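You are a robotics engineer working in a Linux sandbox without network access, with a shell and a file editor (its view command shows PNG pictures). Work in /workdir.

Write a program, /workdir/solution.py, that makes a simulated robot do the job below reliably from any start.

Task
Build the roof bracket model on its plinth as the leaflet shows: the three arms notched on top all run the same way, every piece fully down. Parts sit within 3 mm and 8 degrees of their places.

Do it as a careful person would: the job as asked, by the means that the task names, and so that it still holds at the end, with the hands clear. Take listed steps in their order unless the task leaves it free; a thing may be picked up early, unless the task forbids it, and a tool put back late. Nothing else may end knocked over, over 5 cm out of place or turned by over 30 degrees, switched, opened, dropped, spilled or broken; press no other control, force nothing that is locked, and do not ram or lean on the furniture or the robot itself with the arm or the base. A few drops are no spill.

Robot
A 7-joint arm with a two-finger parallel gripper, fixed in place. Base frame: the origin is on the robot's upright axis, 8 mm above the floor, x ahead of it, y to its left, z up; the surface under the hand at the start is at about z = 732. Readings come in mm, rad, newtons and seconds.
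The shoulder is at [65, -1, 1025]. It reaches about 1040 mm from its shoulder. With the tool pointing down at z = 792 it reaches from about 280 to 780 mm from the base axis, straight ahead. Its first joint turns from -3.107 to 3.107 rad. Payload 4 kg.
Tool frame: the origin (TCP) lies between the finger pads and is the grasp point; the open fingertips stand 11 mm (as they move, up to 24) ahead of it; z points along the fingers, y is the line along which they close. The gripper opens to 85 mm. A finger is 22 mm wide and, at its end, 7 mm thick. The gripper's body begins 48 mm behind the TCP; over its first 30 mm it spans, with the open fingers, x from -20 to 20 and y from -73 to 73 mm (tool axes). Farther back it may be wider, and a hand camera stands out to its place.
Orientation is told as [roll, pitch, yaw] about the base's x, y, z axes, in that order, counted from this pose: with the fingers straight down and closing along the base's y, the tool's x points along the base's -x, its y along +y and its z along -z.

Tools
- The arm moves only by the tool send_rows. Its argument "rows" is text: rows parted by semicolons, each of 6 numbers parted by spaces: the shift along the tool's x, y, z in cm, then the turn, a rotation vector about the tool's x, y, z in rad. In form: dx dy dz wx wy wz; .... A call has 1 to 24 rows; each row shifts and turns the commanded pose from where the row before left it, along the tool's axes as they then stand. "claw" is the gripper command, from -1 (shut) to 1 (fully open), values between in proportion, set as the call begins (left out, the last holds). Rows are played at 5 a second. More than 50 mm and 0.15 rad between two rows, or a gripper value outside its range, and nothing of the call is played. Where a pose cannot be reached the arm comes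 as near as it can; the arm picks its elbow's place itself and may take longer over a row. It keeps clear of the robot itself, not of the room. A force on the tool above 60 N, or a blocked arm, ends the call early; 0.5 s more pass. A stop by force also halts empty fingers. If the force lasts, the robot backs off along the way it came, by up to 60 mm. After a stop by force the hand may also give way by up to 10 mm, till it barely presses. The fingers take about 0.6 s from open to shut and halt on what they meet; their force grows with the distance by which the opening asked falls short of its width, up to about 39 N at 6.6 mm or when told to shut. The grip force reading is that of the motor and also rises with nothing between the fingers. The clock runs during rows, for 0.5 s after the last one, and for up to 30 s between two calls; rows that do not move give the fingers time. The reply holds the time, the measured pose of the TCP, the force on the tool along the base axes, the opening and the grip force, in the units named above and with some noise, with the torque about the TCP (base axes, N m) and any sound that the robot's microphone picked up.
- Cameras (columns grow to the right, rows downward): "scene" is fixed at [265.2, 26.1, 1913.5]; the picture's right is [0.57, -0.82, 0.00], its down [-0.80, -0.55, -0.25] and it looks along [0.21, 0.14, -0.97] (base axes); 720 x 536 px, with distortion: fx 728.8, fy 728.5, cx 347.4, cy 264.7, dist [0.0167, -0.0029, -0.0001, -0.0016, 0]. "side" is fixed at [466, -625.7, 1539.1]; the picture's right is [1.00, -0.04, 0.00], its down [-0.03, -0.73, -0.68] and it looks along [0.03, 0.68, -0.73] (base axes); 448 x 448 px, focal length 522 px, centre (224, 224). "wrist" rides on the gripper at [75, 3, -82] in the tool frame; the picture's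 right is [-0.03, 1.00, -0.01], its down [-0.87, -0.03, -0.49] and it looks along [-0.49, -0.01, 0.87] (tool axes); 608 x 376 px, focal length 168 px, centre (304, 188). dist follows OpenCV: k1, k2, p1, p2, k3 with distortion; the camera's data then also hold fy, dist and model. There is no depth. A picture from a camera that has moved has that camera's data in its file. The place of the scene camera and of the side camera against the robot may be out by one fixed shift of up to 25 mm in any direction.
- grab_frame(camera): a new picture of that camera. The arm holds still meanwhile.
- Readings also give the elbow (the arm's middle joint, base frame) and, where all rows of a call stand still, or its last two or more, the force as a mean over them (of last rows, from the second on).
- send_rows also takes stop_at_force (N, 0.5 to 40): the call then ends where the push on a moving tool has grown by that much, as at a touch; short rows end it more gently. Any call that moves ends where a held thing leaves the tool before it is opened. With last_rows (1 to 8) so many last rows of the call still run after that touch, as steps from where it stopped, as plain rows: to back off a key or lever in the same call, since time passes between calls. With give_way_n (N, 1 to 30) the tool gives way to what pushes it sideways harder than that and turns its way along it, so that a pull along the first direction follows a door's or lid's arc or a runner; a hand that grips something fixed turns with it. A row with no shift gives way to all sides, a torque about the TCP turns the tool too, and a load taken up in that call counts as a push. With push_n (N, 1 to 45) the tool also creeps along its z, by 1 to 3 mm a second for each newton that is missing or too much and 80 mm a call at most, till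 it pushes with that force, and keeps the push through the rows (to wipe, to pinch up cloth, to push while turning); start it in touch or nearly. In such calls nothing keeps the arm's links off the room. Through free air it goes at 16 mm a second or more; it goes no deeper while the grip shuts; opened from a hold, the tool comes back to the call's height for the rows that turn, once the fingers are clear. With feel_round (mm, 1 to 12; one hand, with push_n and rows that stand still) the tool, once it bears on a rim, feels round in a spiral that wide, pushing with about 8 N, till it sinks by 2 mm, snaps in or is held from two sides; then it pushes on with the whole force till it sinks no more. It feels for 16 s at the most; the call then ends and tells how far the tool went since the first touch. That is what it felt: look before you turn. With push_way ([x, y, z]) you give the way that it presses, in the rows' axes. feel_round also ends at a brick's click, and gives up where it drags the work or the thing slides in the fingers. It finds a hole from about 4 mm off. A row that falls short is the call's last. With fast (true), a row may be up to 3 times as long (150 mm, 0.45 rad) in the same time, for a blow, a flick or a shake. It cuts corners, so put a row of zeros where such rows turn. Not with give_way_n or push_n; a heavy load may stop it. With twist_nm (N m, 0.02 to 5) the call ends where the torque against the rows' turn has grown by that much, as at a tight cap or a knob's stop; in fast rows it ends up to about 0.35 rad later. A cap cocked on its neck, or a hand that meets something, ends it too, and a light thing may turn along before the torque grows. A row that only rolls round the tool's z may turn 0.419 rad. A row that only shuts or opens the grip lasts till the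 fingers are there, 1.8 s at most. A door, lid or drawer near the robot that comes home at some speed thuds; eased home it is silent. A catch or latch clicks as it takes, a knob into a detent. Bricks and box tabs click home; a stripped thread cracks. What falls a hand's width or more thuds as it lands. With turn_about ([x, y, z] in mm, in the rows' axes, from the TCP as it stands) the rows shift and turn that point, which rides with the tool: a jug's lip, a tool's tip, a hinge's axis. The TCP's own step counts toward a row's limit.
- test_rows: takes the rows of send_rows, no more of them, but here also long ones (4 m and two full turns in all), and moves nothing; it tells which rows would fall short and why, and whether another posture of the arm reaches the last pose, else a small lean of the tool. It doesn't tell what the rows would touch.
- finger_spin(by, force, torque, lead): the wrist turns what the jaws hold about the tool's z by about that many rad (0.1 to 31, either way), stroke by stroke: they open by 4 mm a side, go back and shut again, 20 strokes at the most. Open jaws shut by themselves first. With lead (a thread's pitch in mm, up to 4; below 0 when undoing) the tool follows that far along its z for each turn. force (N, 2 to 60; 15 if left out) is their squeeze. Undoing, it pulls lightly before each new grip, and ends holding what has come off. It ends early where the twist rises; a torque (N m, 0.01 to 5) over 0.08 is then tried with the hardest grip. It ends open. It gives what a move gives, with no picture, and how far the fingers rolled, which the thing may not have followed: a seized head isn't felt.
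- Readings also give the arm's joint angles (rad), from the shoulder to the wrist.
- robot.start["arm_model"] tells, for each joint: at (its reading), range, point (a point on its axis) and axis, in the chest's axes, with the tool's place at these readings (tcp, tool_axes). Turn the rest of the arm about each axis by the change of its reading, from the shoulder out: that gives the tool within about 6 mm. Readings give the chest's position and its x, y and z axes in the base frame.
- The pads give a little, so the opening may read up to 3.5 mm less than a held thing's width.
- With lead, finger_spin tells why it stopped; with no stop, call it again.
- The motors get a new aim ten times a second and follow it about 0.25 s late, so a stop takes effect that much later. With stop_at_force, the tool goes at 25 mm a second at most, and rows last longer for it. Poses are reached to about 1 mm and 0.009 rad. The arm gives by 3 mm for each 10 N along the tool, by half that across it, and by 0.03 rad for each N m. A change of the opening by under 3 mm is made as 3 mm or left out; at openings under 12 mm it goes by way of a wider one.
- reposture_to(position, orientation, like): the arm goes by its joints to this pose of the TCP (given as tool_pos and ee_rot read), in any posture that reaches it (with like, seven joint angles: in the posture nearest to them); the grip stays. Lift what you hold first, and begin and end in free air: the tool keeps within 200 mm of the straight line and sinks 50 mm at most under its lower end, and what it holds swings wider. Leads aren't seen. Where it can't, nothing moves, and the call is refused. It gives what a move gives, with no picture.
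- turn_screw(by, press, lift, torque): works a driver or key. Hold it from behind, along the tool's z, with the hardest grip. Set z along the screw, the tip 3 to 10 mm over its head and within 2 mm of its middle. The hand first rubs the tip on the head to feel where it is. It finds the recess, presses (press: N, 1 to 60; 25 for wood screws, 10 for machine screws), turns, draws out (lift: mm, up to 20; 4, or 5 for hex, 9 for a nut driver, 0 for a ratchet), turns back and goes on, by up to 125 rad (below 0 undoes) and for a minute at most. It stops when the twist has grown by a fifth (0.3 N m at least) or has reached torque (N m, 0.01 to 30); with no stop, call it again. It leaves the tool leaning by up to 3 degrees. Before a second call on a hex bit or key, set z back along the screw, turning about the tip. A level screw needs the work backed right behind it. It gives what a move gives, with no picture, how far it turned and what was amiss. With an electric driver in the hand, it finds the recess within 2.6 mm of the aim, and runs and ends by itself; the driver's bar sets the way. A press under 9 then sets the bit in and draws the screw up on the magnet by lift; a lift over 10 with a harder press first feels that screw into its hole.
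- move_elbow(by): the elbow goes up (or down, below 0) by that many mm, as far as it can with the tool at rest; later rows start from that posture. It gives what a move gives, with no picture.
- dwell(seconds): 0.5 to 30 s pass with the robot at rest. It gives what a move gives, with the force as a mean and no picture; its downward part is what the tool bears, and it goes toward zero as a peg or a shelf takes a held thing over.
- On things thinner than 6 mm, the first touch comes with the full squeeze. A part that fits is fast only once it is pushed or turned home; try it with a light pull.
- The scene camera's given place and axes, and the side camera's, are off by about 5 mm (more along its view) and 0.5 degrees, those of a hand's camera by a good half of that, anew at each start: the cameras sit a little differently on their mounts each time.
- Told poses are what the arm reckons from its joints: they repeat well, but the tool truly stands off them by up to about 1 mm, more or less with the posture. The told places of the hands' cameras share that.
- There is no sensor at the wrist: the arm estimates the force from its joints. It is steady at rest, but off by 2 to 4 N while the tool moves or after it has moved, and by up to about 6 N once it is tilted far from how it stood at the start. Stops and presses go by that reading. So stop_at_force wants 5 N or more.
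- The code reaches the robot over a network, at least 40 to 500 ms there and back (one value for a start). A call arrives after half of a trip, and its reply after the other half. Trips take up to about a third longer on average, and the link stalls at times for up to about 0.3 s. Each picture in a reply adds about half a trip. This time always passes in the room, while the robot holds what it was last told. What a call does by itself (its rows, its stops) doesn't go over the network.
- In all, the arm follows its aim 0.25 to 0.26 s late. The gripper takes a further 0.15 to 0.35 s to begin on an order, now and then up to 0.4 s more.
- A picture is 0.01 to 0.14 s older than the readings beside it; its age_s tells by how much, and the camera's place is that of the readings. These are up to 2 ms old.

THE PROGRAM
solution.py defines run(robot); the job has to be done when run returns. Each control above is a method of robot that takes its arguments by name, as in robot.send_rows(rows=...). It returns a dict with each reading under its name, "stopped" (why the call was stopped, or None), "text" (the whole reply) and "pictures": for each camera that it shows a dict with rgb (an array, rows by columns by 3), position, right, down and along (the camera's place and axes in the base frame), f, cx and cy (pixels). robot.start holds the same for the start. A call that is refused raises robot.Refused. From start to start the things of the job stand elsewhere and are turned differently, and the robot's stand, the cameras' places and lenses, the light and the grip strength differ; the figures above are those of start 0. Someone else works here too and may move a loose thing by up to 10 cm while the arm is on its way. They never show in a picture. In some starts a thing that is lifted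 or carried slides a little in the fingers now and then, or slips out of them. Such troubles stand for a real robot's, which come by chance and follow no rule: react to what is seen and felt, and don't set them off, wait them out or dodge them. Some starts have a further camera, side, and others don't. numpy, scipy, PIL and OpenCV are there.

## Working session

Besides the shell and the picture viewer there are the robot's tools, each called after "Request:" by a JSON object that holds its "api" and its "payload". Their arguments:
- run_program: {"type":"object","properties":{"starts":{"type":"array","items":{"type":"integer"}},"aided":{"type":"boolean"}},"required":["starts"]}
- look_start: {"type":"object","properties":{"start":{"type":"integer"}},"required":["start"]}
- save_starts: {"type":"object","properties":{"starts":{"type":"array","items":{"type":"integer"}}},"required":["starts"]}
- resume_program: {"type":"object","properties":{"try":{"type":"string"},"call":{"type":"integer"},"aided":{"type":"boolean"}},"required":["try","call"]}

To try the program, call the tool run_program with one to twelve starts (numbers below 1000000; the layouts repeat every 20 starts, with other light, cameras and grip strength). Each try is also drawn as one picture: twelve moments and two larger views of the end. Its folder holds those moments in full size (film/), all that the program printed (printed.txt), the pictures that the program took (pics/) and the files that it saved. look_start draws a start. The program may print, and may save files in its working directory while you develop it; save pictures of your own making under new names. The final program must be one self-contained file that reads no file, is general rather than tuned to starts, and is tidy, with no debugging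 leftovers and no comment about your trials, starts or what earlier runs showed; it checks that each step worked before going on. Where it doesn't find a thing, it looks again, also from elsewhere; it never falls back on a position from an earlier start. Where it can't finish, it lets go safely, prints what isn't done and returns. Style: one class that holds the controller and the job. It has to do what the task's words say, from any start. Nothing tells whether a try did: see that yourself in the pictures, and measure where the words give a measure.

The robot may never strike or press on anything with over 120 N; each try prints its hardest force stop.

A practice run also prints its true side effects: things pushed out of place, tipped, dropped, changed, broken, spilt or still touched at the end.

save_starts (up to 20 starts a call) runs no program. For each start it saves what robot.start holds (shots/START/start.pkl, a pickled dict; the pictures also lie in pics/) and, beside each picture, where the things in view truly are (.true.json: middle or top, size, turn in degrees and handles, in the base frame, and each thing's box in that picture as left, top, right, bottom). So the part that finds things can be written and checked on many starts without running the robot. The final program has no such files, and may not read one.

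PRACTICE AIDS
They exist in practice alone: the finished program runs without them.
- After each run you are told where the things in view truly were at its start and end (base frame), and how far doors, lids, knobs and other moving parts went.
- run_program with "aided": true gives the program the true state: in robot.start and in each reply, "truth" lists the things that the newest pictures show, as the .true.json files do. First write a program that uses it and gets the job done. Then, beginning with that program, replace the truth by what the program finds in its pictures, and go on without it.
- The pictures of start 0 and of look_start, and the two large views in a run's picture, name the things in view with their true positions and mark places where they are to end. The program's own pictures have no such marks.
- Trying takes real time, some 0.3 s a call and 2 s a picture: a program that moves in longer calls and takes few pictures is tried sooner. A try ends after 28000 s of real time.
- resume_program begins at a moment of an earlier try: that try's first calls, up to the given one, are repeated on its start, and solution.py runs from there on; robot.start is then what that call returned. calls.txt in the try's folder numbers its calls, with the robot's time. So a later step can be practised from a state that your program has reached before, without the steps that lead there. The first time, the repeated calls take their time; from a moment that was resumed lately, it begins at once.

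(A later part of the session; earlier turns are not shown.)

View /workdir/v/leaf.png

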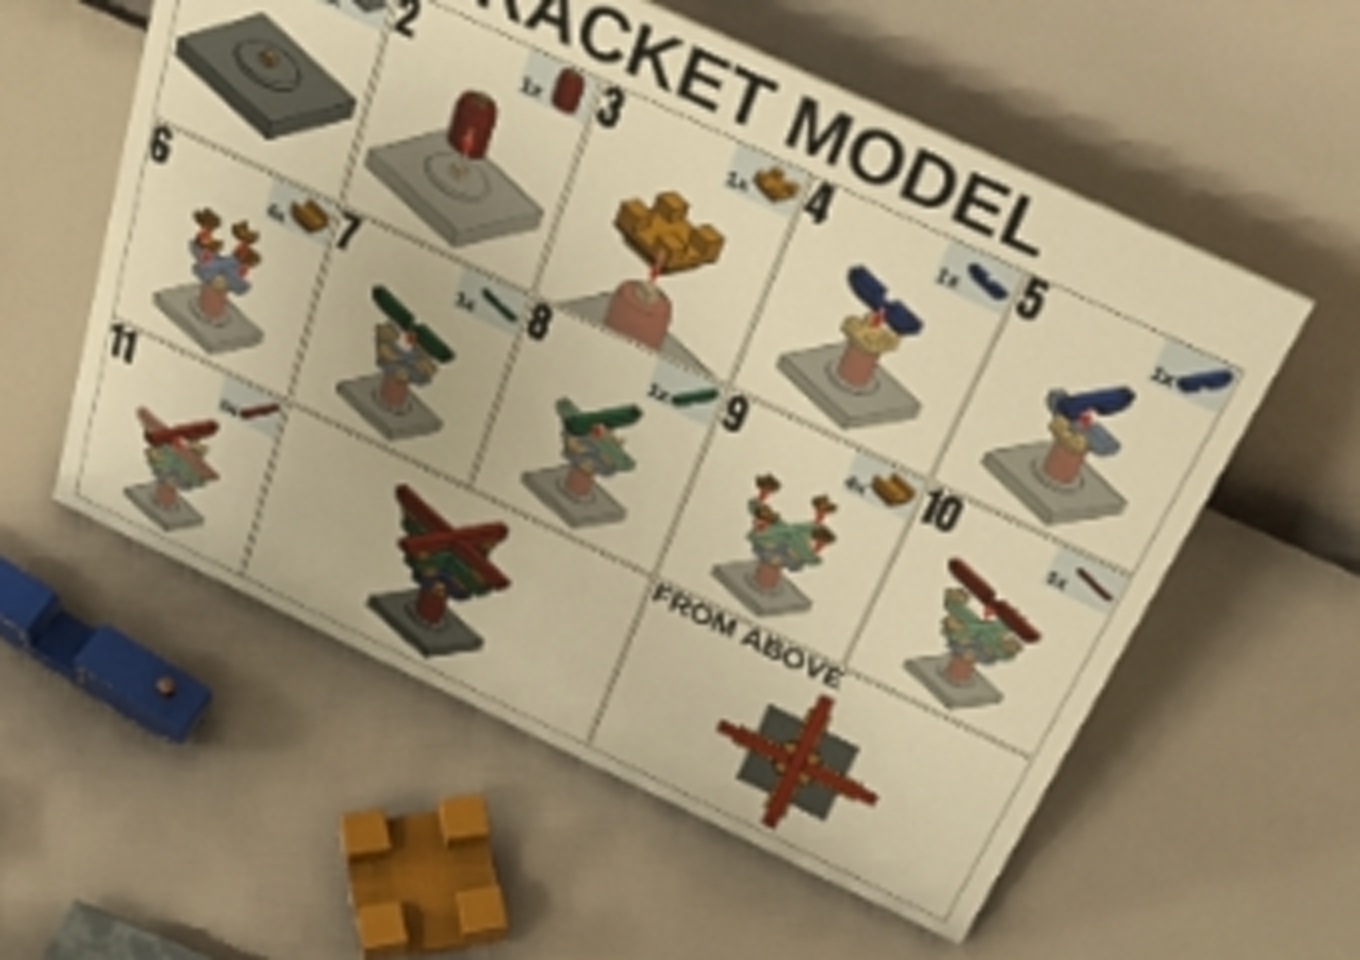

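View /workdir/v/side.png

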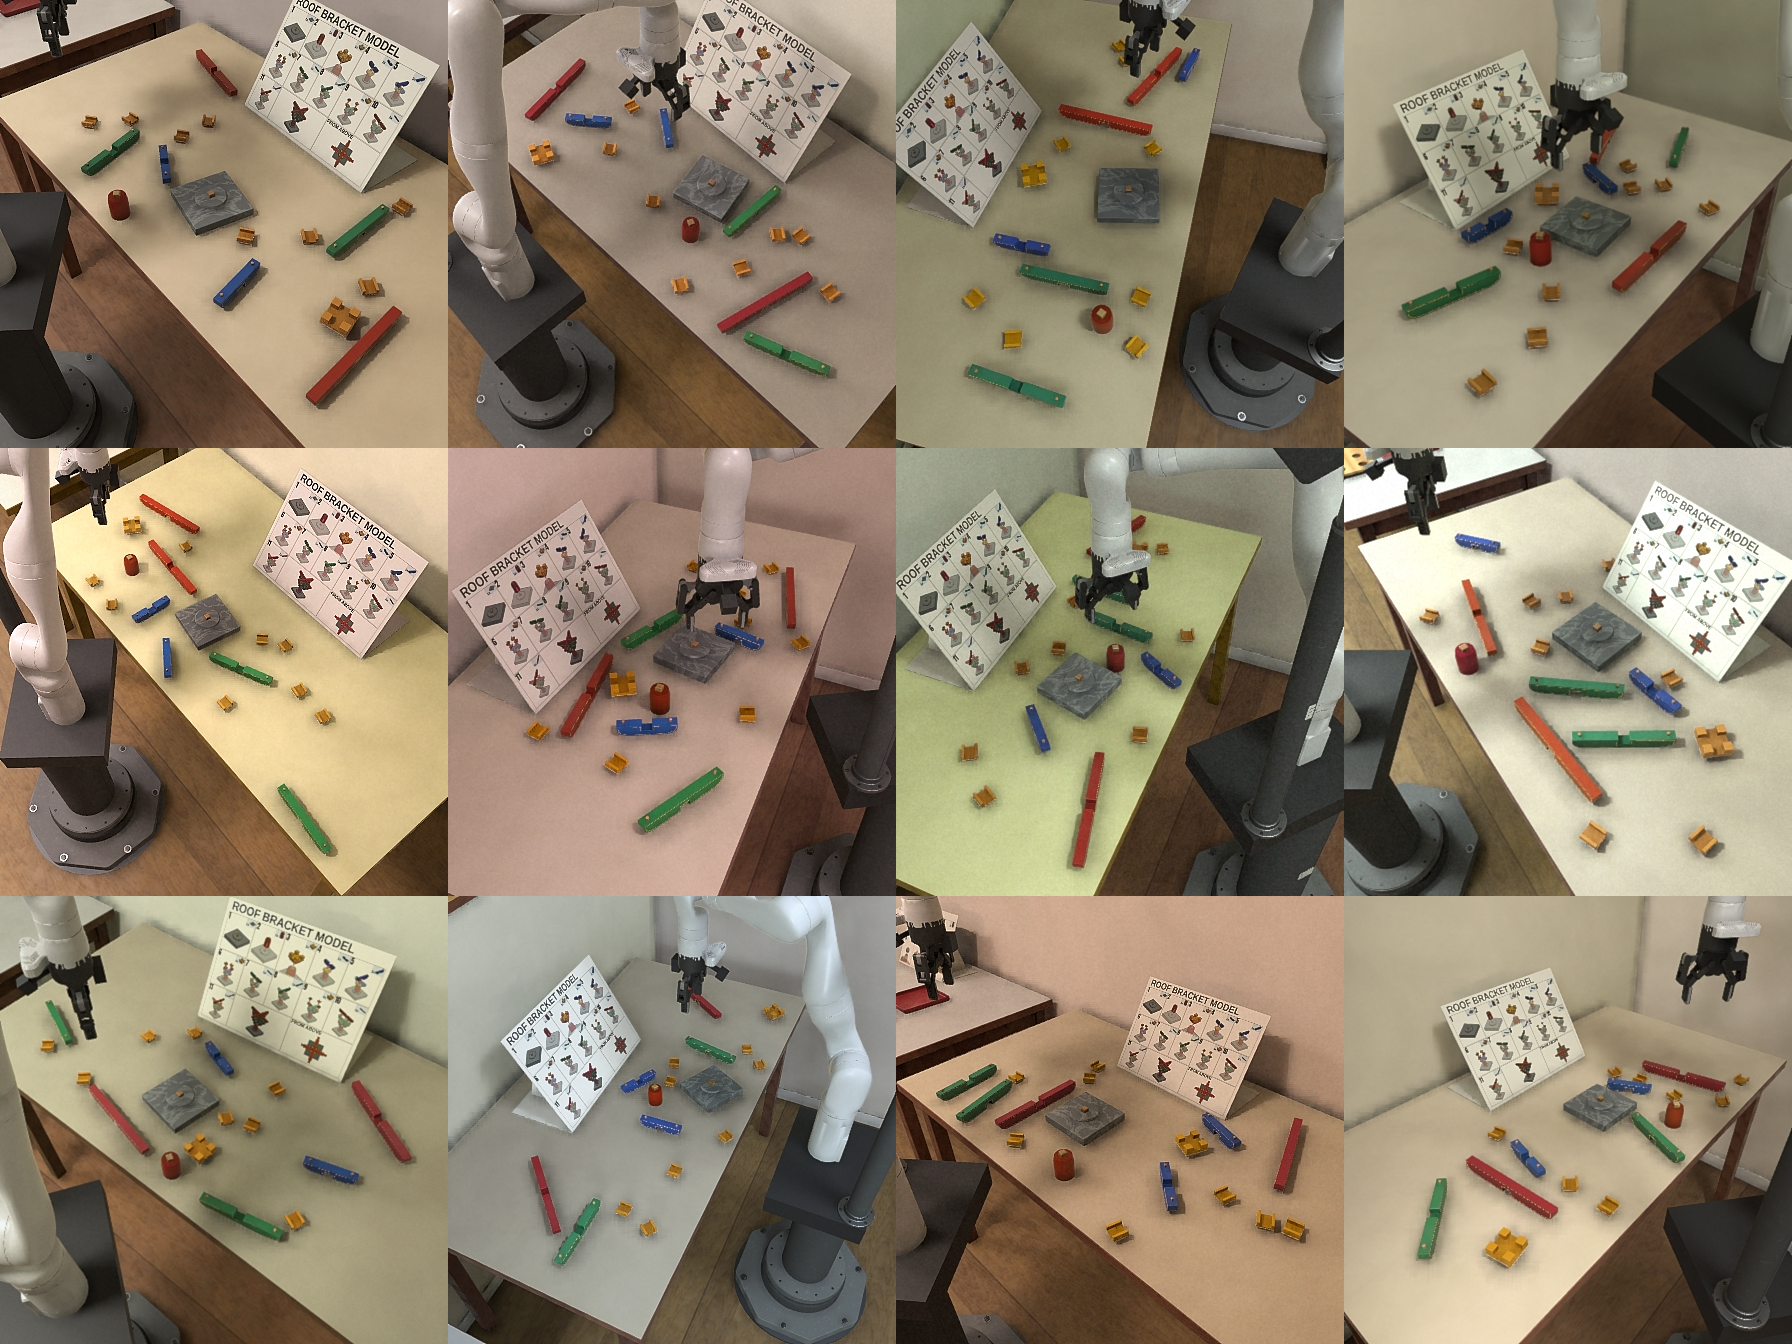

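```bash
cd /workdir; cat > show3.py <<'E'
import json,glob,numpy as np
for s in range(20):
    th=json.load(open(f'shots/{s}/pics/000_scene.true.json'))['things']
    p=th[0]['centre']
    o=[]
    for t in th[1:]:
        c=t['centre'];r=np.hypot(c[0]-60,c[1]);a=np.degrees(np.arctan2(c[1],c[0]-60))
        n=''.join(w[0] for w in t['name'].split())
        if r>700 or r<300:o.append(f"{n}:r{r:.0f}/{(t['yaw']-a+90)%180-90:.0f}")
        d=np.hypot(c[0]-p[0],c[1]-p[1])
        if d<170:o.append(f"{n}:d{d:.0f}")
        if 'box' not in t:o.append(n+':unseen')
    print(s,int(np.hypot(p[0]-60,p[1])),' '.join(o))
E
python3 show3.py
cat > solution.py <<'E'
import numpy as np, pickle, time, os, sys
from scipy.spatial.transform import Rotation as Ro
R0=np.diag([-1.,1,-1])
def run(robot):
    print(os.getcwd(), os.listdir('.'), sys.path, dir(robot))
    print(robot.start.get('truth'))
    def show(r,tag):
        print(tag, r['text'].replace('\n',' | '), list(r['pictures']), r['stopped'], [k for k in r])
    show(robot.send_rows(rows='0 0 0 0 0 0'),'still')
    show(robot.send_rows(rows='0 0 1 0 0 0'),'down10')
    show(robot.send_rows(rows='0 0 0 0 0 0;0 0 0 0 0 0'),'still')
    show(robot.send_rows(rows='0.05 0 0 0 0 0'),'x.5')
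    show(robot.send_rows(rows='0.05 0 0 0 0 0'),'x.5')
    show(robot.send_rows(rows='0.02 0 0 0 0 0'),'x.2')
    show(robot.send_rows(rows='-4 0 0 0 0 0;-4 0 0 0 0 0;-4 0 0 0 0 0;0 -4 0 0 0 0;0 -4 0 0 0 0'),'mv')
    show(robot.dwell(seconds=1),'dwell')
    r=robot.grab_frame(camera='wrist'); show(r,'grab')
    print(r.get('truth'))
    r=robot.test_rows(rows='-60 0 0 0 0 0'); print(r)
    r=robot.test_rows(rows='0 0 0 0 0 3'); print(r)
    r=robot.test_rows(rows='0 0 0 0 0 -3'); print(r)
    for c in (0.5,0,-0.5,-1):
        show(robot.send_rows(rows='0 0 0 0 0 0',claw=c),'claw%g'%c)
        robot.grab_frame(camera='wrist')
    show(robot.reposture_to(position=[481,167,900],orientation=[0,0,0.3]),'repost')
    robot.grab_frame(camera='wrist')
E
```

```text
0 452 mc:r274/56 lsa:d158 ula:r717/35 sbb:r832/-59 sbb:d121 sbb:r706/-80 lrb:r808/57
1 536 mc:d143 sbb:d154 ula:d123 sbb:r738/38
2 415 sbb:r717/-49 sbb:r752/-3 sbb:d156 sbb:r817/5
3 481 mc:d145 lcb:d150 sbb:unseen ula:r710/-23
4 442 lsa:d163 usa:r287/65 usa:d161 sbb:d161
5 517 usa:d120 sbb:r733/-73 sbb:unseen lla:d129 sbb:r800/59 sbb:d168 lrb:r709/79
6 508 mc:d112 lcb:r781/50 usa:d160 usa:unseen sbb:r705/-84 sbb:d152 sbb:r766/75 sbb:d137
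7 586 mc:r293/3 lcb:r744/-79 sbb:d136 sbb:r771/64 ula:d164 sbb:d154 sbb:r727/56
8 486 lcb:d152 lsa:d158 sbb:r710/51 sbb:unseen ula:r726/17 sbb:d121 lrb:r758/79
9 381 sbb:r273/-44 sbb:d129 sbb:d162 lrb:r757/-79
10 501 usa:r743/-87 sbb:r725/-14 sbb:r763/-33 sbb:r715/70 lrb:d142
11 542 usa:d131
12 546 sbb:r769/-87 sbb:d165 lla:r706/-86 sbb:r297/47 sbb:r228/-62
13 533 sbb:r735/39 sbb:r772/-28 lla:d132 sbb:r769/-21 sbb:r716/38
14 530 lcb:r815/-32 sbb:r794/10 lla:r705/85 sbb:r741/78 lrb:d134
15 610 mc:r713/69 mc:d135 sbb:d117 sbb:d111 ula:r807/-17 sbb:r727/-88 sbb:r789/-21 lrb:r732/-45
16 516 lsa:r733/-46 sbb:r774/54 sbb:r734/-1 lla:r707/69 sbb:d141 sbb:d148 sbb:r726/-33 lrb:r805/-63
17 570 mc:r701/12 lsa:d159 ula:r731/-51 sbb:r822/-25 sbb:r715/89
18 533 lcb:d121 lsa:r755/25 usa:r740/34 sbb:r725/90 sbb:d127 ula:d168 sbb:d115 sbb:r737/-10 sbb:r848/86
19 497 sbb:r727/87 sbb:unseen sbb:r812/-58 ula:r704/-63 sbb:r295/-15 sbb:d153
```

Request:
{"api": "run_program", "payload": {"starts": [0], "aided": true}}

```text
start 0: the program ran to its end; ended at 23 s after 22 calls; force stops 0; side effects: none; picture: runs/002_start0/film.png
truly, at the start (base frame, mm): stone plinth middle [481.0, 167.0, 752.0], turned -66.0 degrees; model column middle [288.0, 152.0, 763.0], turned -90.0 degrees; large cap block middle [696.0, -135.0, 748.0], turned -39.0 degrees; lower short arm middle [378.0, 287.0, 749.0], turned -83.0 degrees; upper short arm middle [523.0, -52.0, 749.0], turned 49.0 degrees; small bearing block middle [185.0, 462.0, 743.0], turned 165.0 degrees; small bearing block middle [285.0, 470.0, 743.0], turned -44.0 degrees; small bearing block middle [415.0, 394.0, 743.0], turned 163.0 degrees; small bearing block middle [482.0, 454.0, 743.0], turned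 -100.0 degrees; lower long arm middle [253.0, 339.0, 749.0], turned -127.0 degrees; upper long arm middle [774.0, 67.0, 749.0], turned -140.0 degrees; small bearing block middle [881.0, 134.0, 743.0], turned 130.0 degrees; small bearing block middle [547.0, 65.0, 743.0], turned -18.0 degrees; small bearing block middle [674.0, 59.0, 743.0], turned -89.0 degrees; small bearing block middle [763.0, -68.0, 743.0], turned -86.0 degrees; lower roof beam middle [507.0, 673.0, 746.0], turned 113.0 degrees
truly, at the end (base frame, mm): stone plinth middle [481.0, 167.0, 752.0], turned -66.0 degrees; model column middle [288.0, 152.0, 763.0], turned -90.0 degrees; large cap block middle [696.0, -135.0, 748.0], turned -39.0 degrees; lower short arm middle [378.0, 287.0, 749.0], turned -83.0 degrees; upper short arm middle [523.0, -52.0, 749.0], turned 49.0 degrees; small bearing block middle [185.0, 462.0, 743.0], turned 165.0 degrees; small bearing block middle [285.0, 470.0, 743.0], turned -44.0 degrees; small bearing block middle [415.0, 394.0, 743.0], turned 163.0 degrees; small bearing block middle [482.0, 454.0, 743.0], turned -100.0 degrees; lower long arm middle [253.0, 339.0, 749.0], turned -127.0 degrees; upper long arm middle [774.0, 67.0, 749.0], turned -140.0 degrees; small bearing block middle [881.0, 134.0, 743.0], turned 130.0 degrees; small bearing block middle [547.0, 65.0, 743.0], turned -18.0 degrees; small bearing block middle [674.0, 59.0, 743.0], turned -89.0 degrees; small bearing block middle [763.0, -68.0, 743.0], turned -86.0 degrees; lower roof beam middle [507.0, 673.0, 746.0], turned 113.0 degrees
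137.0, 110.9, 1423.1] | joints allow a turn about the tool's z of: [6.283, -1.047] | chest position: [0.2, -0.0, 1024.7] | chest axes: [[1.0, 0.0, 0.0], [0.0, 1.0, 0.0], [0.0, 0.0, 1.0]] [] None ['stopped', 'text', 't', 'tool_pos', 'ee_rot', 'wrist_force', 'mean force', 'wrist_torque', 'grip_width', 'grasp_force', 'joint angles', 'elbow', "joints allow a turn about the tool's z of", 'chest position', 'chest axes', 'truth', 'pictures']
claw-0.5 t: 16.3 | tool_pos: [290.0, 346.8, 971.3] | ee_rot: [0.002, -0.002, 0.0] | wrist_force: [2.6, -0.1, -2.8] | mean force: [2.65, -0.19, -2.67] | wrist_torque: [0.06, 0.53, 0.02] | grip_width: 21.1 | grasp_force: 0.1 | joint angles: [1.007, 0.326, 0.035, 1.716, -0.012, 1.098, 2.171] | elbow: [137.0, 110.9, 1423.1] | joints allow a turn about the tool's z of: [6.283, -1.047] | chest position: [0.2, -0.0, 1024.7] | chest axes: [[1.0, 0.0, 0.0], [0.0, 1.0, 0.0], [0.0, 0.0, 1.0]] [] None ['stopped', 'text', 't', 'tool_pos', 'ee_rot', 'wrist_force', 'mean force', 'wrist_torque', 'grip_width', 'grasp_force', 'joint angles', 'elbow', "joints allow a turn about the tool's z of", 'chest position', 'chest axes', 'truth', 'pictures']
claw-1 t: 18.1 | tool_pos: [290.0, 346.8, 971.3] | ee_rot: [0.002, -0.002, 0.0] | wrist_force: [2.6, -0.1, -2.6] | mean force: [2.63, -0.19, -2.67] | wrist_torque: [0.05, 0.53, 0.02] | grip_width: 0.0 | grasp_force: 29.0 | joint angles: [1.007, 0.326, 0.035, 1.716, -0.012, 1.098, 2.171] | elbow: [137.0, 110.9, 1423.1] | joints allow a turn about the tool's z of: [6.283, -1.047] | chest position: [0.2, -0.0, 1024.7] | chest axes: [[1.0, 0.0, 0.0], [0.0, 1.0, 0.0], [0.0, 0.0, 1.0]] [] None ['stopped', 'text', 't', 'tool_pos', 'ee_rot', 'wrist_force', 'mean force', 'wrist_torque', 'grip_width', 'grasp_force', 'joint angles',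 'elbow', "joints allow a turn about the tool's z of", 'chest position', 'chest axes', 'truth', 'pictures']
repost t: 22.8 | tool_pos: [480.8, 166.7, 899.8] | ee_rot: [-0.002, 0.003, 0.302] | wrist_force: [1.3, 0.5, -1.9] | wrist_torque: [-0.25, 0.31, 0.02] | grip_width: 0.0 | grasp_force: 29.3 | joint angles: [-0.276, 0.791, -1.129, 1.682, 0.768, 1.185, 2.389] | elbow: [342.1, -88.9, 1325.1] | chest position: [0.2, -0.0, 1024.7] | chest axes: [[1.0, 0.0, 0.0], [0.0, 1.0, 0.0], [0.0, 0.0, 1.0]] [] None ['stopped', 'text', 't', 'tool_pos', 'ee_rot', 'wrist_force', 'wrist_torque', 'grip_width', 'grasp_force', 'joint angles', 'elbow', 'chest position', 'chest axes', 'truth', 'pictures']
```

```bash
cd /workdir; ls runs/002_start0 runs/002_start0/*/; sed -e 's/| chest.*//' runs/002_start0/printed.txt | cut -c1-900; cat runs/002_start0/calls.txt | head -5
```

```text
runs/002_start0:
calls.txt
film
film.png
pics
printed.txt
solution.py

runs/002_start0/film/:
00_0s.png
01_0s.png
02_6s.png
03_6s.png
04_11s.png
05_11s.png
06_16s.png
07_16s.png
08_23s.png
09_23s.png
10_23s.png
11_23s.png

runs/002_start0/pics/:
000_scene.json
000_scene.png
000_side.json
000_side.png
000_wrist.json
000_wrist.png
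010_wrist.json
010_wrist.png
016_wrist.json
016_wrist.png
018_wrist.json
018_wrist.png
021_wrist.json
021_wrist.png
023_wrist.json
023_wrist.png
026_wrist.json
026_wrist.png
[{'name': 'stone plinth', 'centre': [481.0, 167.0, 752.0], 'size': [133.0, 133.0, 40.0], 'yaw': -66.0, 'tilt': 0, 'foot_top_z': [732.0, 772.0]}, {'name': 'model column', 'centre': [288.0, 152.0, 763.0], 'size': [42.0, 42.0, 62.0], 'yaw': -90.0, 'tilt': 0, 'foot_top_z': [733.0, 794.0]}, {'name': 'large cap block', 'centre': [696.0, -135.0, 748.0], 'size': [51.0, 51.0, 30.0], 'yaw': -39.0, 'tilt': 0, 'foot_top_z': [732.0, 763.0]}, {'name': 'lower short arm', 'centre': [378.0, 287.0, 749.0], 'size': [118.0, 19.0, 33.0], 'yaw': -83.0, 'tilt': 0, 'foot_top_z': [732.0, 766.0]}, {'name': 'upper short arm', 'centre': [523.0, -52.0, 749.0], 'size': [118.0, 19.0, 33.0], 'yaw': 49.0, 'tilt': 0, 'foot_top_z': [732.0, 766.0]}, {'name': 'small bearing block', 'centre': [185.0, 462.0, 743.0], 'size': [30.0, 30.0, 21.0], 'yaw': 165.0, 'tilt': 0, 'foot_top_z': [732.0, 753.0]}, {'name': 'small bearing blo
still t: 1.4 | tool_pos: [171.8, 426.9, 981.4] | ee_rot: [0.002, -0.002, 0.0] | wrist_force: [-0.1, -0.1, -0.1] | mean force: [-0.12, -0.05, -0.07] | wrist_torque: [0.01, -0.01, 0.0] | grip_width: 85.3 | grasp_force: 0.2 | joint angles: [1.311, 0.372, -0.002, 1.613, 0.002, 1.157, 1.827] | elbow: [104.2, 146.1, 1416.9] | joints allow a turn about the tool's z of: [2.443, -2.269] 
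down10 t: 2.4 | tool_pos: [171.6, 427.0, 971.2] | ee_rot: [0.002, -0.002, 0.0] | wrist_force: [1.0, -0.5, -0.7] | wrist_torque: [0.04, 0.11, 0.11] | grip_width: 85.3 | grasp_force: 0.0 | joint angles: [1.309, 0.382, -0.005, 1.63, 0.003, 1.127, 1.826] | elbow: [105.9, 150.0, 1415.0] | joints allow a turn about the tool's z of: [2.443, -2.269] 
still t: 3.5 | tool_pos: [171.5, 426.9, 971.4] | ee_rot: [0.002, -0.002, 0.0] | wrist_force: [0.9, -0.6, -0.7] | mean force: [0.91, -0.63, -0.63] | wrist_torque: [0.06, 0.11, 0.11] | grip_width: 85.3 | grasp_force: 0.1 | joint angles: [1.309, 0.38, -0.005, 1.632, 0.003, 1.127, 1.827] | elbow: [105.9, 150.0, 1415.0] | joints allow a turn about the tool's z of: [2.443, -2.269] 
x.5 t: 4.5 | tool_pos: [171.5, 426.9, 971.3] | ee_rot: [0.002, -0.002, 0.0] | wrist_force: [1.0, -0.7, -0.6] | wrist_torque: [0.07, 0.11, 0.11] | grip_width: 85.3 | grasp_force: 0.0 | joint angles: [1.309, 0.382, -0.005, 1.632, 0.003, 1.127, 1.827] | elbow: [105.9, 150.0, 1415.0] | joints allow a turn about the tool's z of: [2.443, -2.269] 
x.5 t: 5.5 | tool_pos: [170.7, 426.3, 971.4] | ee_rot: [0.002, -0.002, 0.0] | wrist_force: [0.6, -0.8, -0.3] | wrist_torque: [0.08, 0.03, 0.06] | grip_width: 85.3 | grasp_force: 0.0 | joint angles: [1.311, 0.38, -0.005, 1.634, 0.003, 1.126, 1.824] | elbow: [105.0, 149.0, 1416.1] | joints allow a turn about the tool's z of: [2.269, -2.269] 
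x.2 t: 6.5 | tool_pos: [170.8, 426.3, 971.4] | ee_rot: [0.002, -0.002, 0.0] | wrist_force: [0.6, -0.7, -0.5] | wrist_torque: [0.08, 0.05, 0.07] | grip_width: 85.3 | grasp_force: 0.0 | joint angles: [1.311, 0.38, -0.005, 1.634, 0.003, 1.126, 1.826] | elbow: [105.0, 149.0, 1416.1] | joints allow a turn about the tool's z of: [2.269, -2.269] 
mv t: 8.3 | tool_pos: [290.4, 346.0, 971.6] | ee_rot: [0.005, -0.002, 0.0] | wrist_force: [1.5, 0.3, -2.3] | wrist_torque: [0.0, 0.39, 0.01] | grip_width: 85.3 | grasp_force: 0.1 | joint angles: [1.004, 0.323, 0.033, 1.719, -0.014, 1.094, 2.176] | elbow: [136.0, 109.9, 1423.8] | joints allow a turn about the tool's z of: [6.283, -1.047] 
dwell t: 10.1 | tool_pos: [290.0, 346.8, 971.3] | ee_rot: [0.002, -0.002, 0.0] | wrist_force: [2.6, -0.1, -2.6] | mean force: [2.59, -0.19, -2.63] | wrist_torque: [0.05, 0.54, 0.02] | grip_width: 85.3 | grasp_force: 0.1 | joint angles: [1.007, 0.326, 0.035, 1.716, -0.012, 1.098, 2.171] | elbow: [137.0, 110.9, 1423.1] 
grab taken ['wrist'] None ['stopped', 'text', 'taken', 'truth', 'pictures']
[{'name': 'stone plinth', 'centre': [481.0, 167.0, 752.0], 'size': [133.0, 133.0, 40.0], 'yaw': -66.0, 'tilt': 0, 'foot_top_z': [732.0, 772.0]}, {'name': 'model column', 'centre': [288.0, 152.0, 763.0], 'size': [42.0, 42.0, 62.0], 'yaw': -90.0, 'tilt': 0, 'foot_top_z': [733.0, 794.0]}, {'name': 'large cap block', 'centre': [696.0, -135.0, 748.0], 'size': [51.0, 51.0, 30.0], 'yaw': -39.0, 'tilt': 0, 'foot_top_z': [732.0, 763.0]}, {'name': 'lower short arm', 'centre': [378.0, 287.0, 749.0], 'size': [118.0, 19.0, 33.0], 'yaw': -83.0, 'tilt': 0, 'foot_top_z': [732.0, 766.0]}, {'name': 'upper short arm', 'centre': [523.0, -52.0, 749.0], 'size': [118.0, 19.0, 33.0], 'yaw': 49.0, 'tilt': 0, 'foot_top_z': [732.0, 766.0]},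 {'name': 'small bearing block', 'centre': [185.0, 462.0, 743.0], 'size': [30.0, 30.0, 21.0], 'yaw': 165.0, 'tilt': 0, 'foot_top_z': [732.0, 753.0]}, {'name': 'small bearing blo
{'stopped': None, 'text': 'would fall short: row 1 (row 1: joint 4 at its end (1 is at the shoulder); short by 232.0 mm and 0.0 rad; no clear posture reaches the last pose from here)', 'would fall short': 'row 1 (row 1: joint 4 at its end (1 is at the shoulder); short by 232.0 mm and 0.0 rad; no clear posture reaches the last pose from here)', 'truth': [{'name': 'stone plinth', 'centre': [481.0, 167.0, 752.0], 'size': [133.0, 133.0, 40.0], 'yaw': -66.0, 'tilt': 0, 'foot_top_z': [732.0, 772.0]}, {'name': 'model column', 'centre': [288.0, 152.0, 763.0], 'size': [42.0, 42.0, 62.0], 'yaw': -90.0, 'tilt': 0, 'foot_top_z': [733.0, 794.0]}, {'name': 'large cap block', 'centre': [696.0, -135.0, 748.0], 'size': [51.0, 51.0, 30.0], 'yaw': -39.0, 'tilt': 0, 'foot_top_z': [732.0, 763.0]}, {'name': 'lower short arm', 'centre': [378.0, 287.0, 749.0], 'size': [118.0, 19.0, 33.0], 'yaw': -83.0, 'tilt': 
{'stopped': None, 'text': 'every row is in reach', 'every row is in reach': '', 'truth': [{'name': 'stone plinth', 'centre': [481.0, 167.0, 752.0], 'size': [133.0, 133.0, 40.0], 'yaw': -66.0, 'tilt': 0, 'foot_top_z': [732.0, 772.0]}, {'name': 'model column', 'centre': [288.0, 152.0, 763.0], 'size': [42.0, 42.0, 62.0], 'yaw': -90.0, 'tilt': 0, 'foot_top_z': [733.0, 794.0]}, {'name': 'large cap block', 'centre': [696.0, -135.0, 748.0], 'size': [51.0, 51.0, 30.0], 'yaw': -39.0, 'tilt': 0, 'foot_top_z': [732.0, 763.0]}, {'name': 'lower short arm', 'centre': [378.0, 287.0, 749.0], 'size': [118.0, 19.0, 33.0], 'yaw': -83.0, 'tilt': 0, 'foot_top_z': [732.0, 766.0]}, {'name': 'upper short arm', 'centre': [523.0, -52.0, 749.0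], 'size': [118.0, 19.0, 33.0], 'yaw': 49.0, 'tilt': 0, 'foot_top_z': [732.0, 766.0]}, {'name': 'small bearing block', 'centre': [185.0, 462.0, 743.0], 'size': [30.0, 30.0, 2
{'stopped': None, 'text': 'would fall short: row 1 (row 1: joint 6, 7 at its end (1 is at the shoulder); short by 1.0 mm and 0.908 rad; another posture of the arm reaches the last pose)', 'would fall short': 'row 1 (row 1: joint 6, 7 at its end (1 is at the shoulder); short by 1.0 mm and 0.908 rad; another posture of the arm reaches the last pose)', 'truth': [{'name': 'stone plinth', 'centre': [481.0, 167.0, 752.0], 'size': [133.0, 133.0, 40.0], 'yaw': -66.0, 'tilt': 0, 'foot_top_z': [732.0, 772.0]}, {'name': 'model column', 'centre': [288.0, 152.0, 763.0], 'size': [42.0, 42.0, 62.0], 'yaw': -90.0, 'tilt': 0, 'foot_top_z': [733.0, 794.0]}, {'name': 'large cap block', 'centre': [696.0, -135.0, 748.0], 'size': [51.0, 51.0, 30.0], 'yaw': -39.0, 'tilt': 0, 'foot_top_z': [732.0, 763.0]}, {'name': 'lower short arm', 'centre': [378.0, 287.0, 749.0], 'size': [118.0, 19.0, 33.0], 'yaw': -83.0, 't
claw0.5 t: 12.5 | tool_pos: [290.0, 346.8, 971.3] | ee_rot: [0.002, -0.002, 0.0] | wrist_force: [2.6, -0.2, -2.6] | mean force: [2.6, -0.18, -2.68] | wrist_torque: [0.07, 0.55, 0.02] | grip_width: 63.9 | grasp_force: 0.1 | joint angles: [1.007, 0.326, 0.035, 1.716, -0.012, 1.098, 2.171] | elbow: [137.0, 110.9, 1423.1] | joints allow a turn about the tool's z of: [6.283, -1.047] 
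claw0 t: 14.3 | tool_pos: [290.0, 346.8, 971.3] | ee_rot: [0.002, -0.002, 0.0] | wrist_force: [2.7, -0.2, -2.8] | mean force: [2.62, -0.2, -2.67] | wrist_torque: [0.07, 0.54, 0.02] | grip_width: 42.2 | grasp_force: 0.1 | joint angles: [1.007, 0.326, 0.035, 1.716, -0.012, 1.098, 2.171] | elbow: [137.0, 110.9, 1423.1] | joints allow a turn about the tool's z of: [6.283, -1.047] 
claw-0.5 t: 16.3 | tool_pos: [290.0, 346.8, 971.3] | ee_rot: [0.002, -0.002, 0.0] | wrist_force: [2.6, -0.1, -2.8] | mean force: [2.65, -0.19, -2.67] | wrist_torque: [0.06, 0.53, 0.02] | grip_width: 21.1 | grasp_force: 0.1 | joint angles: [1.007, 0.326, 0.035, 1.716, -0.012, 1.098, 2.171] | elbow: [137.0, 110.9, 1423.1] | joints allow a turn about the tool's z of: [6.283, -1.047] 
claw-1 t: 18.1 | tool_pos: [290.0, 346.8, 971.3] | ee_rot: [0.002, -0.002, 0.0] | wrist_force: [2.6, -0.1, -2.6] | mean force: [2.63, -0.19, -2.67] | wrist_torque: [0.05, 0.53, 0.02] | grip_width: 0.0 | grasp_force: 29.0 | joint angles: [1.007, 0.326, 0.035, 1.716, -0.012, 1.098, 2.171] | elbow: [137.0, 110.9, 1423.1] | joints allow a turn about the tool's z of: [6.283, -1.047] 
repost t: 22.8 | tool_pos: [480.8, 166.7, 899.8] | ee_rot: [-0.002, 0.003, 0.302] | wrist_force: [1.3, 0.5, -1.9] | wrist_torque: [-0.25, 0.31, 0.02] | grip_width: 0.0 | grasp_force: 29.3 | joint angles: [-0.276, 0.791, -1.129, 1.682, 0.768, 1.185, 2.389] | elbow: [342.1, -88.9, 1325.1] 
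1 1.4 s send_rows
2 2.4 s send_rows
3 3.5 s send_rows
4 4.5 s send_rows
5 5.5 s send_rows
```

```bash
cd /workdir; cat > m.py <<'E'
import cv2,sys,numpy as np
# usage: m.py out cols scale [crop=x0,y0,x1,y1] files...
out,cols,sc=sys.argv[1],int(sys.argv[2]),float(sys.argv[3]);fs=sys.argv[4:];crop=None
if fs[0].startswith('crop='):crop=[int(x) for x in fs[0][5:].split(',')];fs=fs[1:]
ims=[]
for f in fs:
    im=cv2.imread(f)
    if crop:im=im[crop[1]:crop[3],crop[0]:crop[2]]
    im=cv2.resize(im,None,fx=sc,fy=sc,interpolation=cv2.INTER_CUBIC if sc>1 else cv2.INTER_AREA)
    cv2.putText(im,f.split('/')[-1][:-4],(3,12),0,.45,(255,255,0),1);ims.append(im)
h=max(i.shape[0] for i in ims);w=max(i.shape[1] for i in ims)
ims=[cv2.copyMakeBorder(i,0,h-i.shape[0],0,w-i.shape[1],0) for i in ims]
while len(ims)%cols:ims.append(ims[0]*0)
cv2.imwrite('/workdir/v/'+out+'.png',np.vstack([np.hstack(ims[i:i+cols]) for i in range(0,len(ims),cols)]))
E
python3 m.py a 2 1.2 runs/002_start0/pics/0{10,18,21,26}_wrist.png
```

```text
(no output)
```

View /workdir/v/a.png

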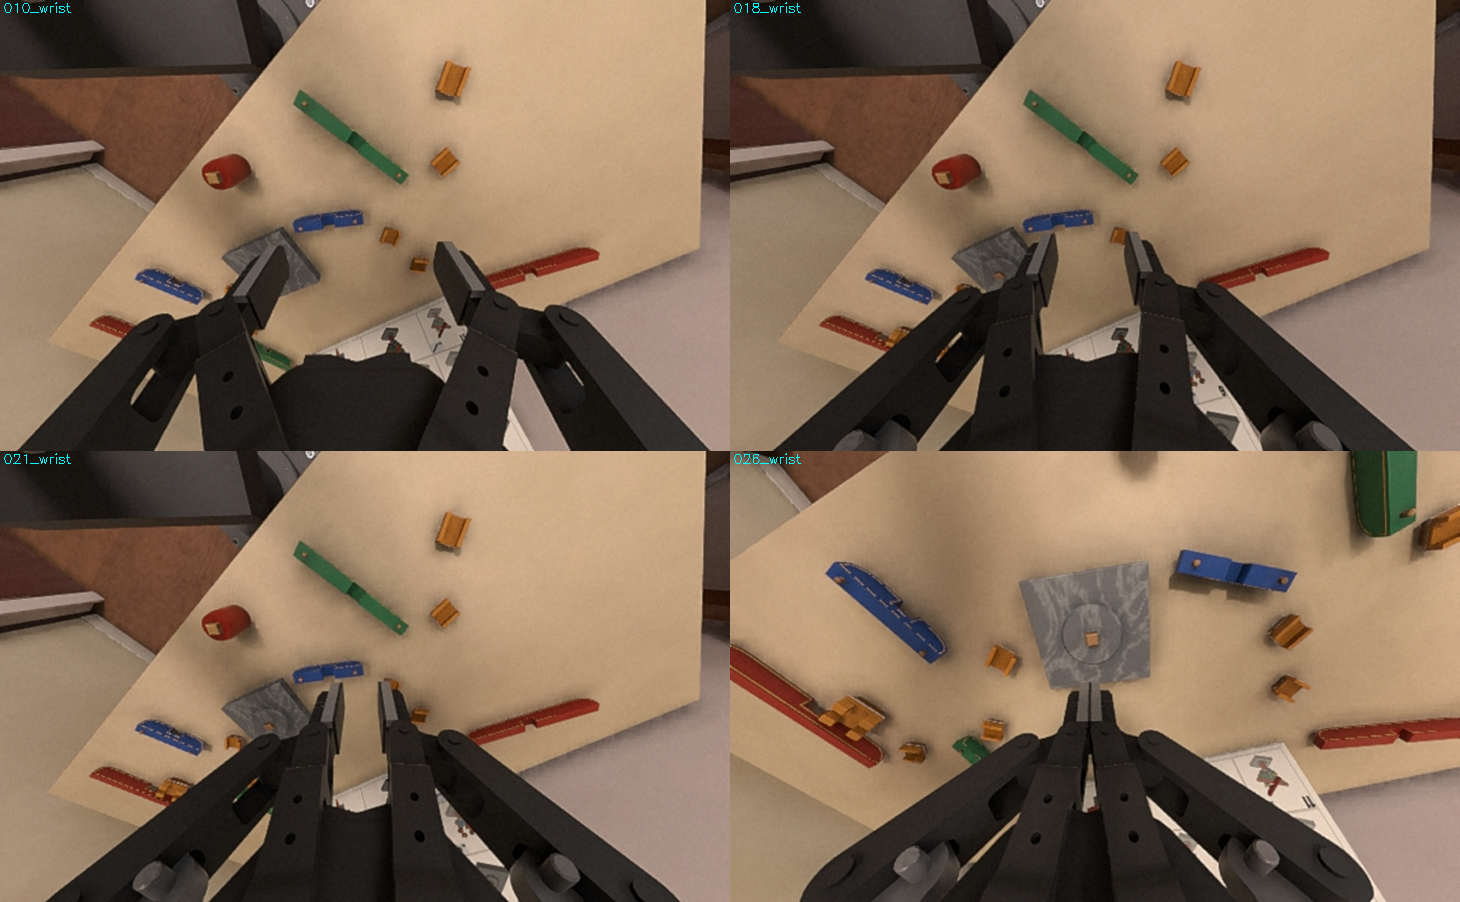

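View /workdir/runs/002_start0/film.png

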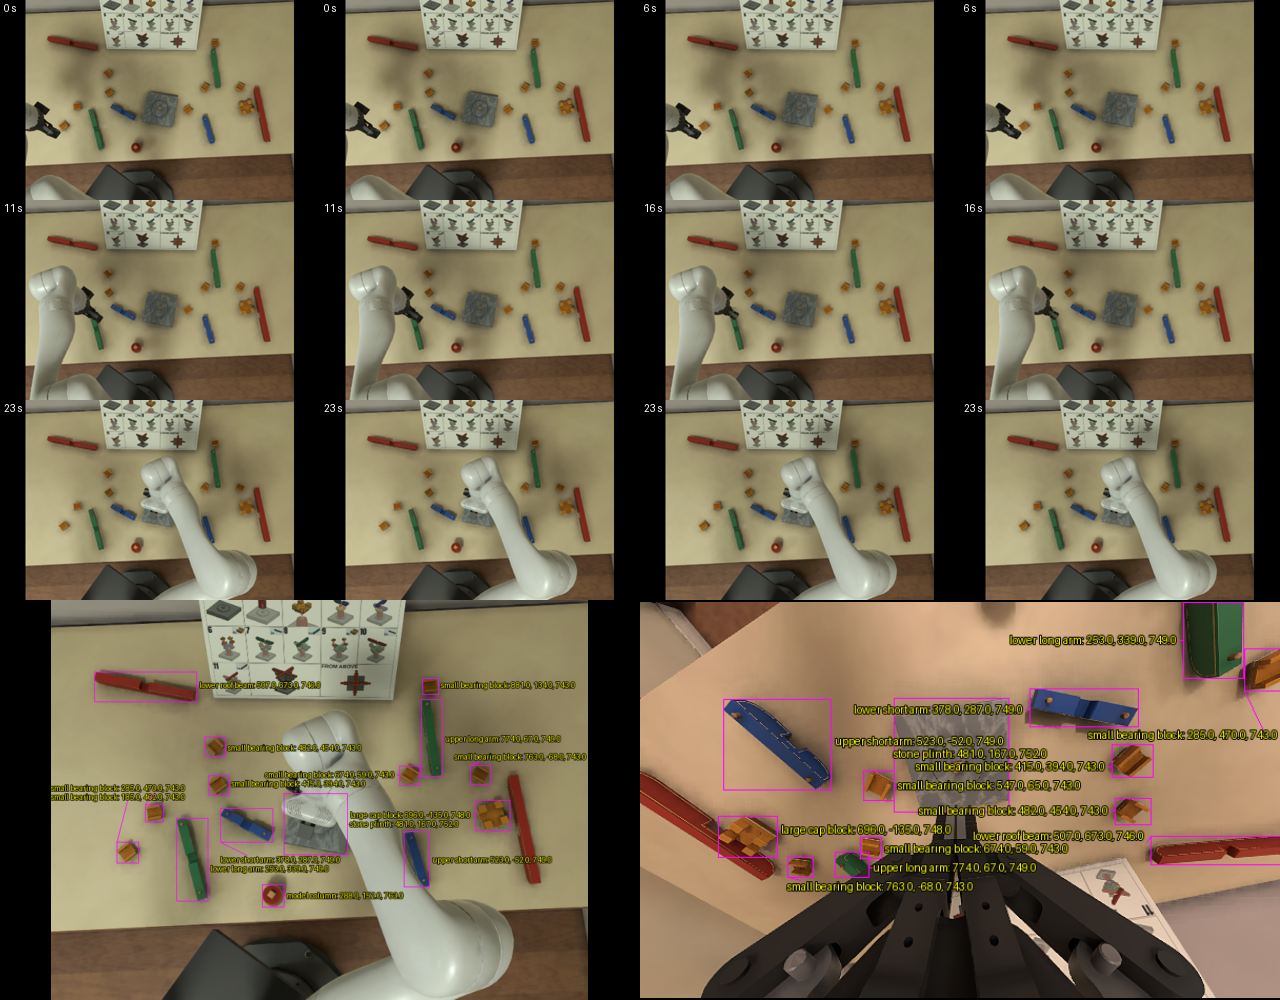

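```bash
cd /workdir; cat > xlib.py <<'E'
import numpy as np, pickle, time, cv2
from scipy.spatial.transform import Rotation as Ro
R0=np.diag([-1.,1,-1])
LOG=open('log.txt','a')
def log(*a):
    print(*[np.round(x,2).tolist() if isinstance(x,(np.ndarray,float)) else x for x in a],file=LOG,flush=True)
def rot(v): return Ro.from_rotvec(v).as_matrix()
def Rz(a): return rot([0,0,a])
def T(p,R=np.eye(3)):
    M=np.eye(4);M[:3,:3]=R;M[:3,3]=p;return M
def down(p,yaw): return T(p,Rz(yaw)@R0)
def wrap(a,per=2*np.pi): return (a+per/2)%per-per/2
class X:
    def __init__(s,robot):
        s.r=robot;s.note(robot.start);s.cmd=s.pose.copy()
        m=robot.start.get('arm_model');s.m=m;s.chest=np.array(robot.start['chest position'])
        s.pics=[]
    def note(s,r):
        s.last=r;s.pose=T(r['tool_pos'],Ro.from_euler('xyz',r['ee_rot']).as_matrix()@R0);s.q=np.array(r['joint angles']);return r
    def fk(s,q):
        m=s.m;M=np.eye(4);J=[]
        for i in range(7):
            a=np.array(m['axis'][i]);p=np.array(m['point'][i])+s.chest
            J.append((M[:3,:3]@a,M[:3,:3]@p+M[:3,3]))
            R=rot(a/np.linalg.norm(a)*(q[i]-m['at'][i]));M=M@T(p-R@p,R)
        E=M@T(np.array(m['tcp'])+s.chest,np.array(m['tool_axes']).T)
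        return E,np.array([np.r_[np.cross(a,E[:3,3]-p)/300,a] for a,p in J]).T
    def ik(s,G,q0):
        q=np.array(q0,float);lo,hi=np.array(s.m['range']).T
        for i in range(150):
            E,J=s.fk(q);e=np.r_[(G[:3,3]-E[:3,3])/300,Ro.from_matrix(G[:3,:3]@E[:3,:3].T).as_rotvec()]
            if np.linalg.norm(e)<1e-3 and i>20:return q
            P=J.T@np.linalg.inv(J@J.T+1e-3*np.eye(6));n=np.zeros(7);n[2]=-.3*q[2]*(i<60)
            d=P@e+(np.eye(7)-P@J)@n;q=np.clip(q+d*min(1,.3/abs(d).max()),lo+.03,hi-.03)
    def jump(s,G):
        best=None
        az=np.arctan2(G[1,3],G[0,3]-60)
        for q0 in [s.q]+[[az,.4,0,1.4,a,b,c] for a in(0,) for b in (1,-1) for c in(-2,0,2)]:
            q=s.ik(G,q0)
            if q is not None:
                c=abs(q[2])*3+abs(q[4])+.1*abs(q-s.q).sum()
                if best is None or c<best[0]:best=(c,q)
        kw={} if best is None else dict(like=best[1].round(3).tolist())
        s.note(s.r.reposture_to(position=G[:3,3].tolist(),orientation=Ro.from_matrix(G[:3,:3]@R0).as_euler('xyz').tolist(),**kw));s.cmd=G.copy()
    def go(s,*Gs,step=45,turn=.14,still=0,**kw):
        rows=[];A=s.cmd
        for G in Gs:
            w=Ro.from_matrix(A[:3,:3].T@G[:3,:3]).as_rotvec();d=G[:3,3]-A[:3,3]
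            n=max(1,int(np.ceil(max(np.linalg.norm(d)/step,np.linalg.norm(w)/turn))))
            for i in range(n):
                R=A[:3,:3]@rot(w*i/n);rows.append(np.r_[R.T@d/n/10,w/n])
            A=G
        rows+=[np.zeros(6)]*still
        for i in range(0,len(rows),24):
            r=s.note(s.r.send_rows(rows=';'.join(' '.join('%.5f'%x for x in q) for q in rows[i:i+24]),**kw))
            if r['stopped']:
                log('STOP',r['stopped'],r['tool_pos'],r['wrist_force']);s.cmd=s.pose.copy();return r
        s.cmd=A.copy();return r
    def grip(s,w): return s.go(s.cmd,claw=float(np.clip(w/42.5-1,-1,1)))
    def pic(s,tag,cam='wrist'):
        r=s.r.grab_frame(camera=cam);p=r['pictures'][cam];p.update(tag=tag,pose=s.pose.copy(),truth=r.get('truth'),width=s.last['grip_width'],cam=cam,q=s.q);s.pics.append(p)
        cv2.imwrite('x_%s.png'%tag,p['rgb'][...,::-1]);return p
    def save(s): pickle.dump(s.pics,open('pics.pkl','wb'))
    def say(s,tag):
        r=s.last;log(tag,r['t'],r['tool_pos'],r['ee_rot'],'F',r['wrist_force'],r['wrist_torque'],'w',r['grip_width'],r['grasp_force'],r['stopped'])
    def thing(s,name,i=0): return [t for t in s.last['truth'] if t['name']==name][i]
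E
cat xlib.py - > solution.py <<'E'
def run(robot):
    x=X(robot);cam=robot.start['pictures']['scene']
    tz=x.thing('stone plinth')['foot_top_z'][0]
    try:
      for name,i,per,h,op in [('model column',0,90,62,85),('large cap block',0,90,38,85),('small bearing block',None,180,35,60),('upper short arm',0,180,38,50),('lower long arm',0,180,33,50),('lower roof beam',0,180,33,50)]:
        if i is None:
            ts=[t for t in x.last['truth'] if t['name']==name];t=min(ts,key=lambda t:np.hypot(t['centre'][0]-500,t['centre'][1]+300))
        else:t=x.thing(name,i)
        tag=name.replace(' ','')
        c=np.array(t['centre']);az=np.arctan2(c[1],c[0]-60);yaw=az+wrap(np.radians(t['yaw'])-az,np.radians(per))
        up=down([c[0],c[1],tz+200],yaw)
        x.jump(up);x.grip(op)
        x.go(down([c[0],c[1],tz+h+40],yaw),still=2);x.pic(tag+'_pre')
        G=down([c[0],c[1],tz+h],yaw);x.go(G,step=10,still=2);x.pic(tag+'_at');x.grip(0);x.say(tag)
        x.go(up,still=2);x.pic(tag+'_held')
        P=cam['position']+cam['along']*(170 if 'block' in name or 'col' in name else 300)
        a=np.arctan2(P[1],P[0]-60)
        x.jump(T([500,-200,1350],Rz(a)@rot([0,-1.4,0])@R0))
        for k,(pitch,roll) in enumerate([(np.pi,0),(2.6,0),(np.pi/2,0),(np.pi/2,np.pi/2)]):
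            zc=-cam['along'];xc=np.array([np.cos(a),np.sin(a),0]);xc=xc-zc*(xc@zc);xc/=np.linalg.norm(xc)
            B=np.c_[xc,np.cross(zc,xc),zc]
            B=Ro.from_matrix(B).as_matrix()
            try:
                x.jump(T(P,B@rot([0,-pitch,0])@R0@Rz(roll)));x.go(x.cmd,still=1);x.pic(tag+'_s%d'%k,'scene');x.say('show')
            except robot.Refused as e: log('refused',k,str(e))
        x.jump(T([500,-200,1350],Rz(a)@rot([0,-1.4,0])@R0))
        x.jump(up);x.go(down([c[0],c[1],tz+h+15],yaw));x.go(down([c[0],c[1],tz+h-5],yaw),step=3,stop_at_force=6);x.say('set');x.grip(op);x.go(up)
    finally: x.save()
E
```

```text
(no output)
```

Request:
{"api": "run_program", "payload": {"starts": [3], "aided": true}}

```text
start 3: the program crashed; ended at 28 s after 10 calls; force stops 0; side effects: gong post is still touched; picture: runs/003_start3/film.png
truly, at the start (base frame, mm): stone plinth middle [541.0, 26.0, 772.0], turned -165.0 degrees; model column middle [526.0, 170.0, 784.0], turned 37.0 degrees; large cap block middle [691.0, 15.0, 766.0], turned -131.0 degrees; lower short arm middle [681.0, 197.0, 768.0], turned -85.0 degrees; upper short arm middle [661.0, -133.0, 768.0], turned 168.0 degrees; small bearing block middle [344.0, 329.0, 761.0], turned -125.0 degrees; small bearing block middle [325.0, 463.0, 761.0], turned 1.0 degrees; small bearing block middle [586.0, 198.0, 761.0], turned 36.0 degrees; small bearing block middle [421.0, 231.0, 761.0], turned -39.0 degrees; lower long arm middle [545.0, 376.0, 768.0], turned -97.0 degrees; upper long arm middle [637.0, -414.0, 768.0], turned -59.0 degrees; small bearing block middle [581.0, -167.0, 761.0], turned -114.0 degrees; small bearing block middle [662.0, -238.0,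 761.0], turned -98.0 degrees; small bearing block middle [540.0, -238.0, 761.0], turned 153.0 degrees; small bearing block middle [400.0, -239.0, 761.0], turned -11.0 degrees; lower roof beam middle [367.0, 0.0, 764.0], turned 101.0 degrees
truly, at the end (base frame, mm): stone plinth middle [541.0, 26.0, 772.0], turned -165.0 degrees; model column middle [526.0, 171.0, 922.0], turned 37.0 degrees; large cap block middle [691.0, 15.0, 766.0], turned -131.0 degrees; lower short arm middle [681.0, 197.0, 768.0], turned -85.0 degrees; upper short arm middle [661.0, -133.0, 768.0], turned 168.0 degrees; small bearing block middle [344.0, 329.0, 761.0], turned -125.0 degrees; small bearing block middle [325.0, 463.0, 761.0], turned 1.0 degrees; small bearing block middle [586.0, 198.0, 761.0], turned 36.0 degrees; small bearing block middle [421.0, 231.0, 761.0], turned -39.0 degrees; lower long arm middle [545.0, 376.0, 768.0], turned -97.0 degrees; upper long arm middle [637.0, -414.0, 768.0], turned -59.0 degrees; small bearing block middle [581.0, -167.0, 761.0], turned -114.0 degrees; small bearing block middle [662.0, -238.0, 761.0], turned -98.0 degrees; small bearing block middle [540.0, -238.0, 761.0], turned 153.0 degrees; small bearing block middle [400.0, -239.0, 761.0], turned -11.0 degrees; lower roof beam middle [367.0, 0.0, 764.0], turned 101.0 degrees
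Traceback (most recent call last):
  File "solution.py", line 84, in run
    x.jump(T([500,-200,1350],Rz(a)@rot([0,-1.4,0])@R0))
    ~~~~~~^^^^^^^^^^^^^^^^^^^^^^^^^^^^^^^^^^^^^^^^^^^^^
  File "solution.py", line 44, in jump
    s.note(s.r.reposture_to(position=G[:3,3].tolist(),orientation=Ro.from_matrix(G[:3,:3]@R0).as_euler('xyz').tolist(),**kw));s.cmd=G.copy()
           ~~~~~~~~~~~~~~~~^^^^^^^^^^^^^^^^^^^^^^^^^^^^^^^^^^^^^^^^^^^^^^^^^^^^^^^^^^^^^^^^^^^^^^^^^^^^^^^^^^^^^^^^^^^^^^^^^
Refused: it found no way there; nothing moved
```

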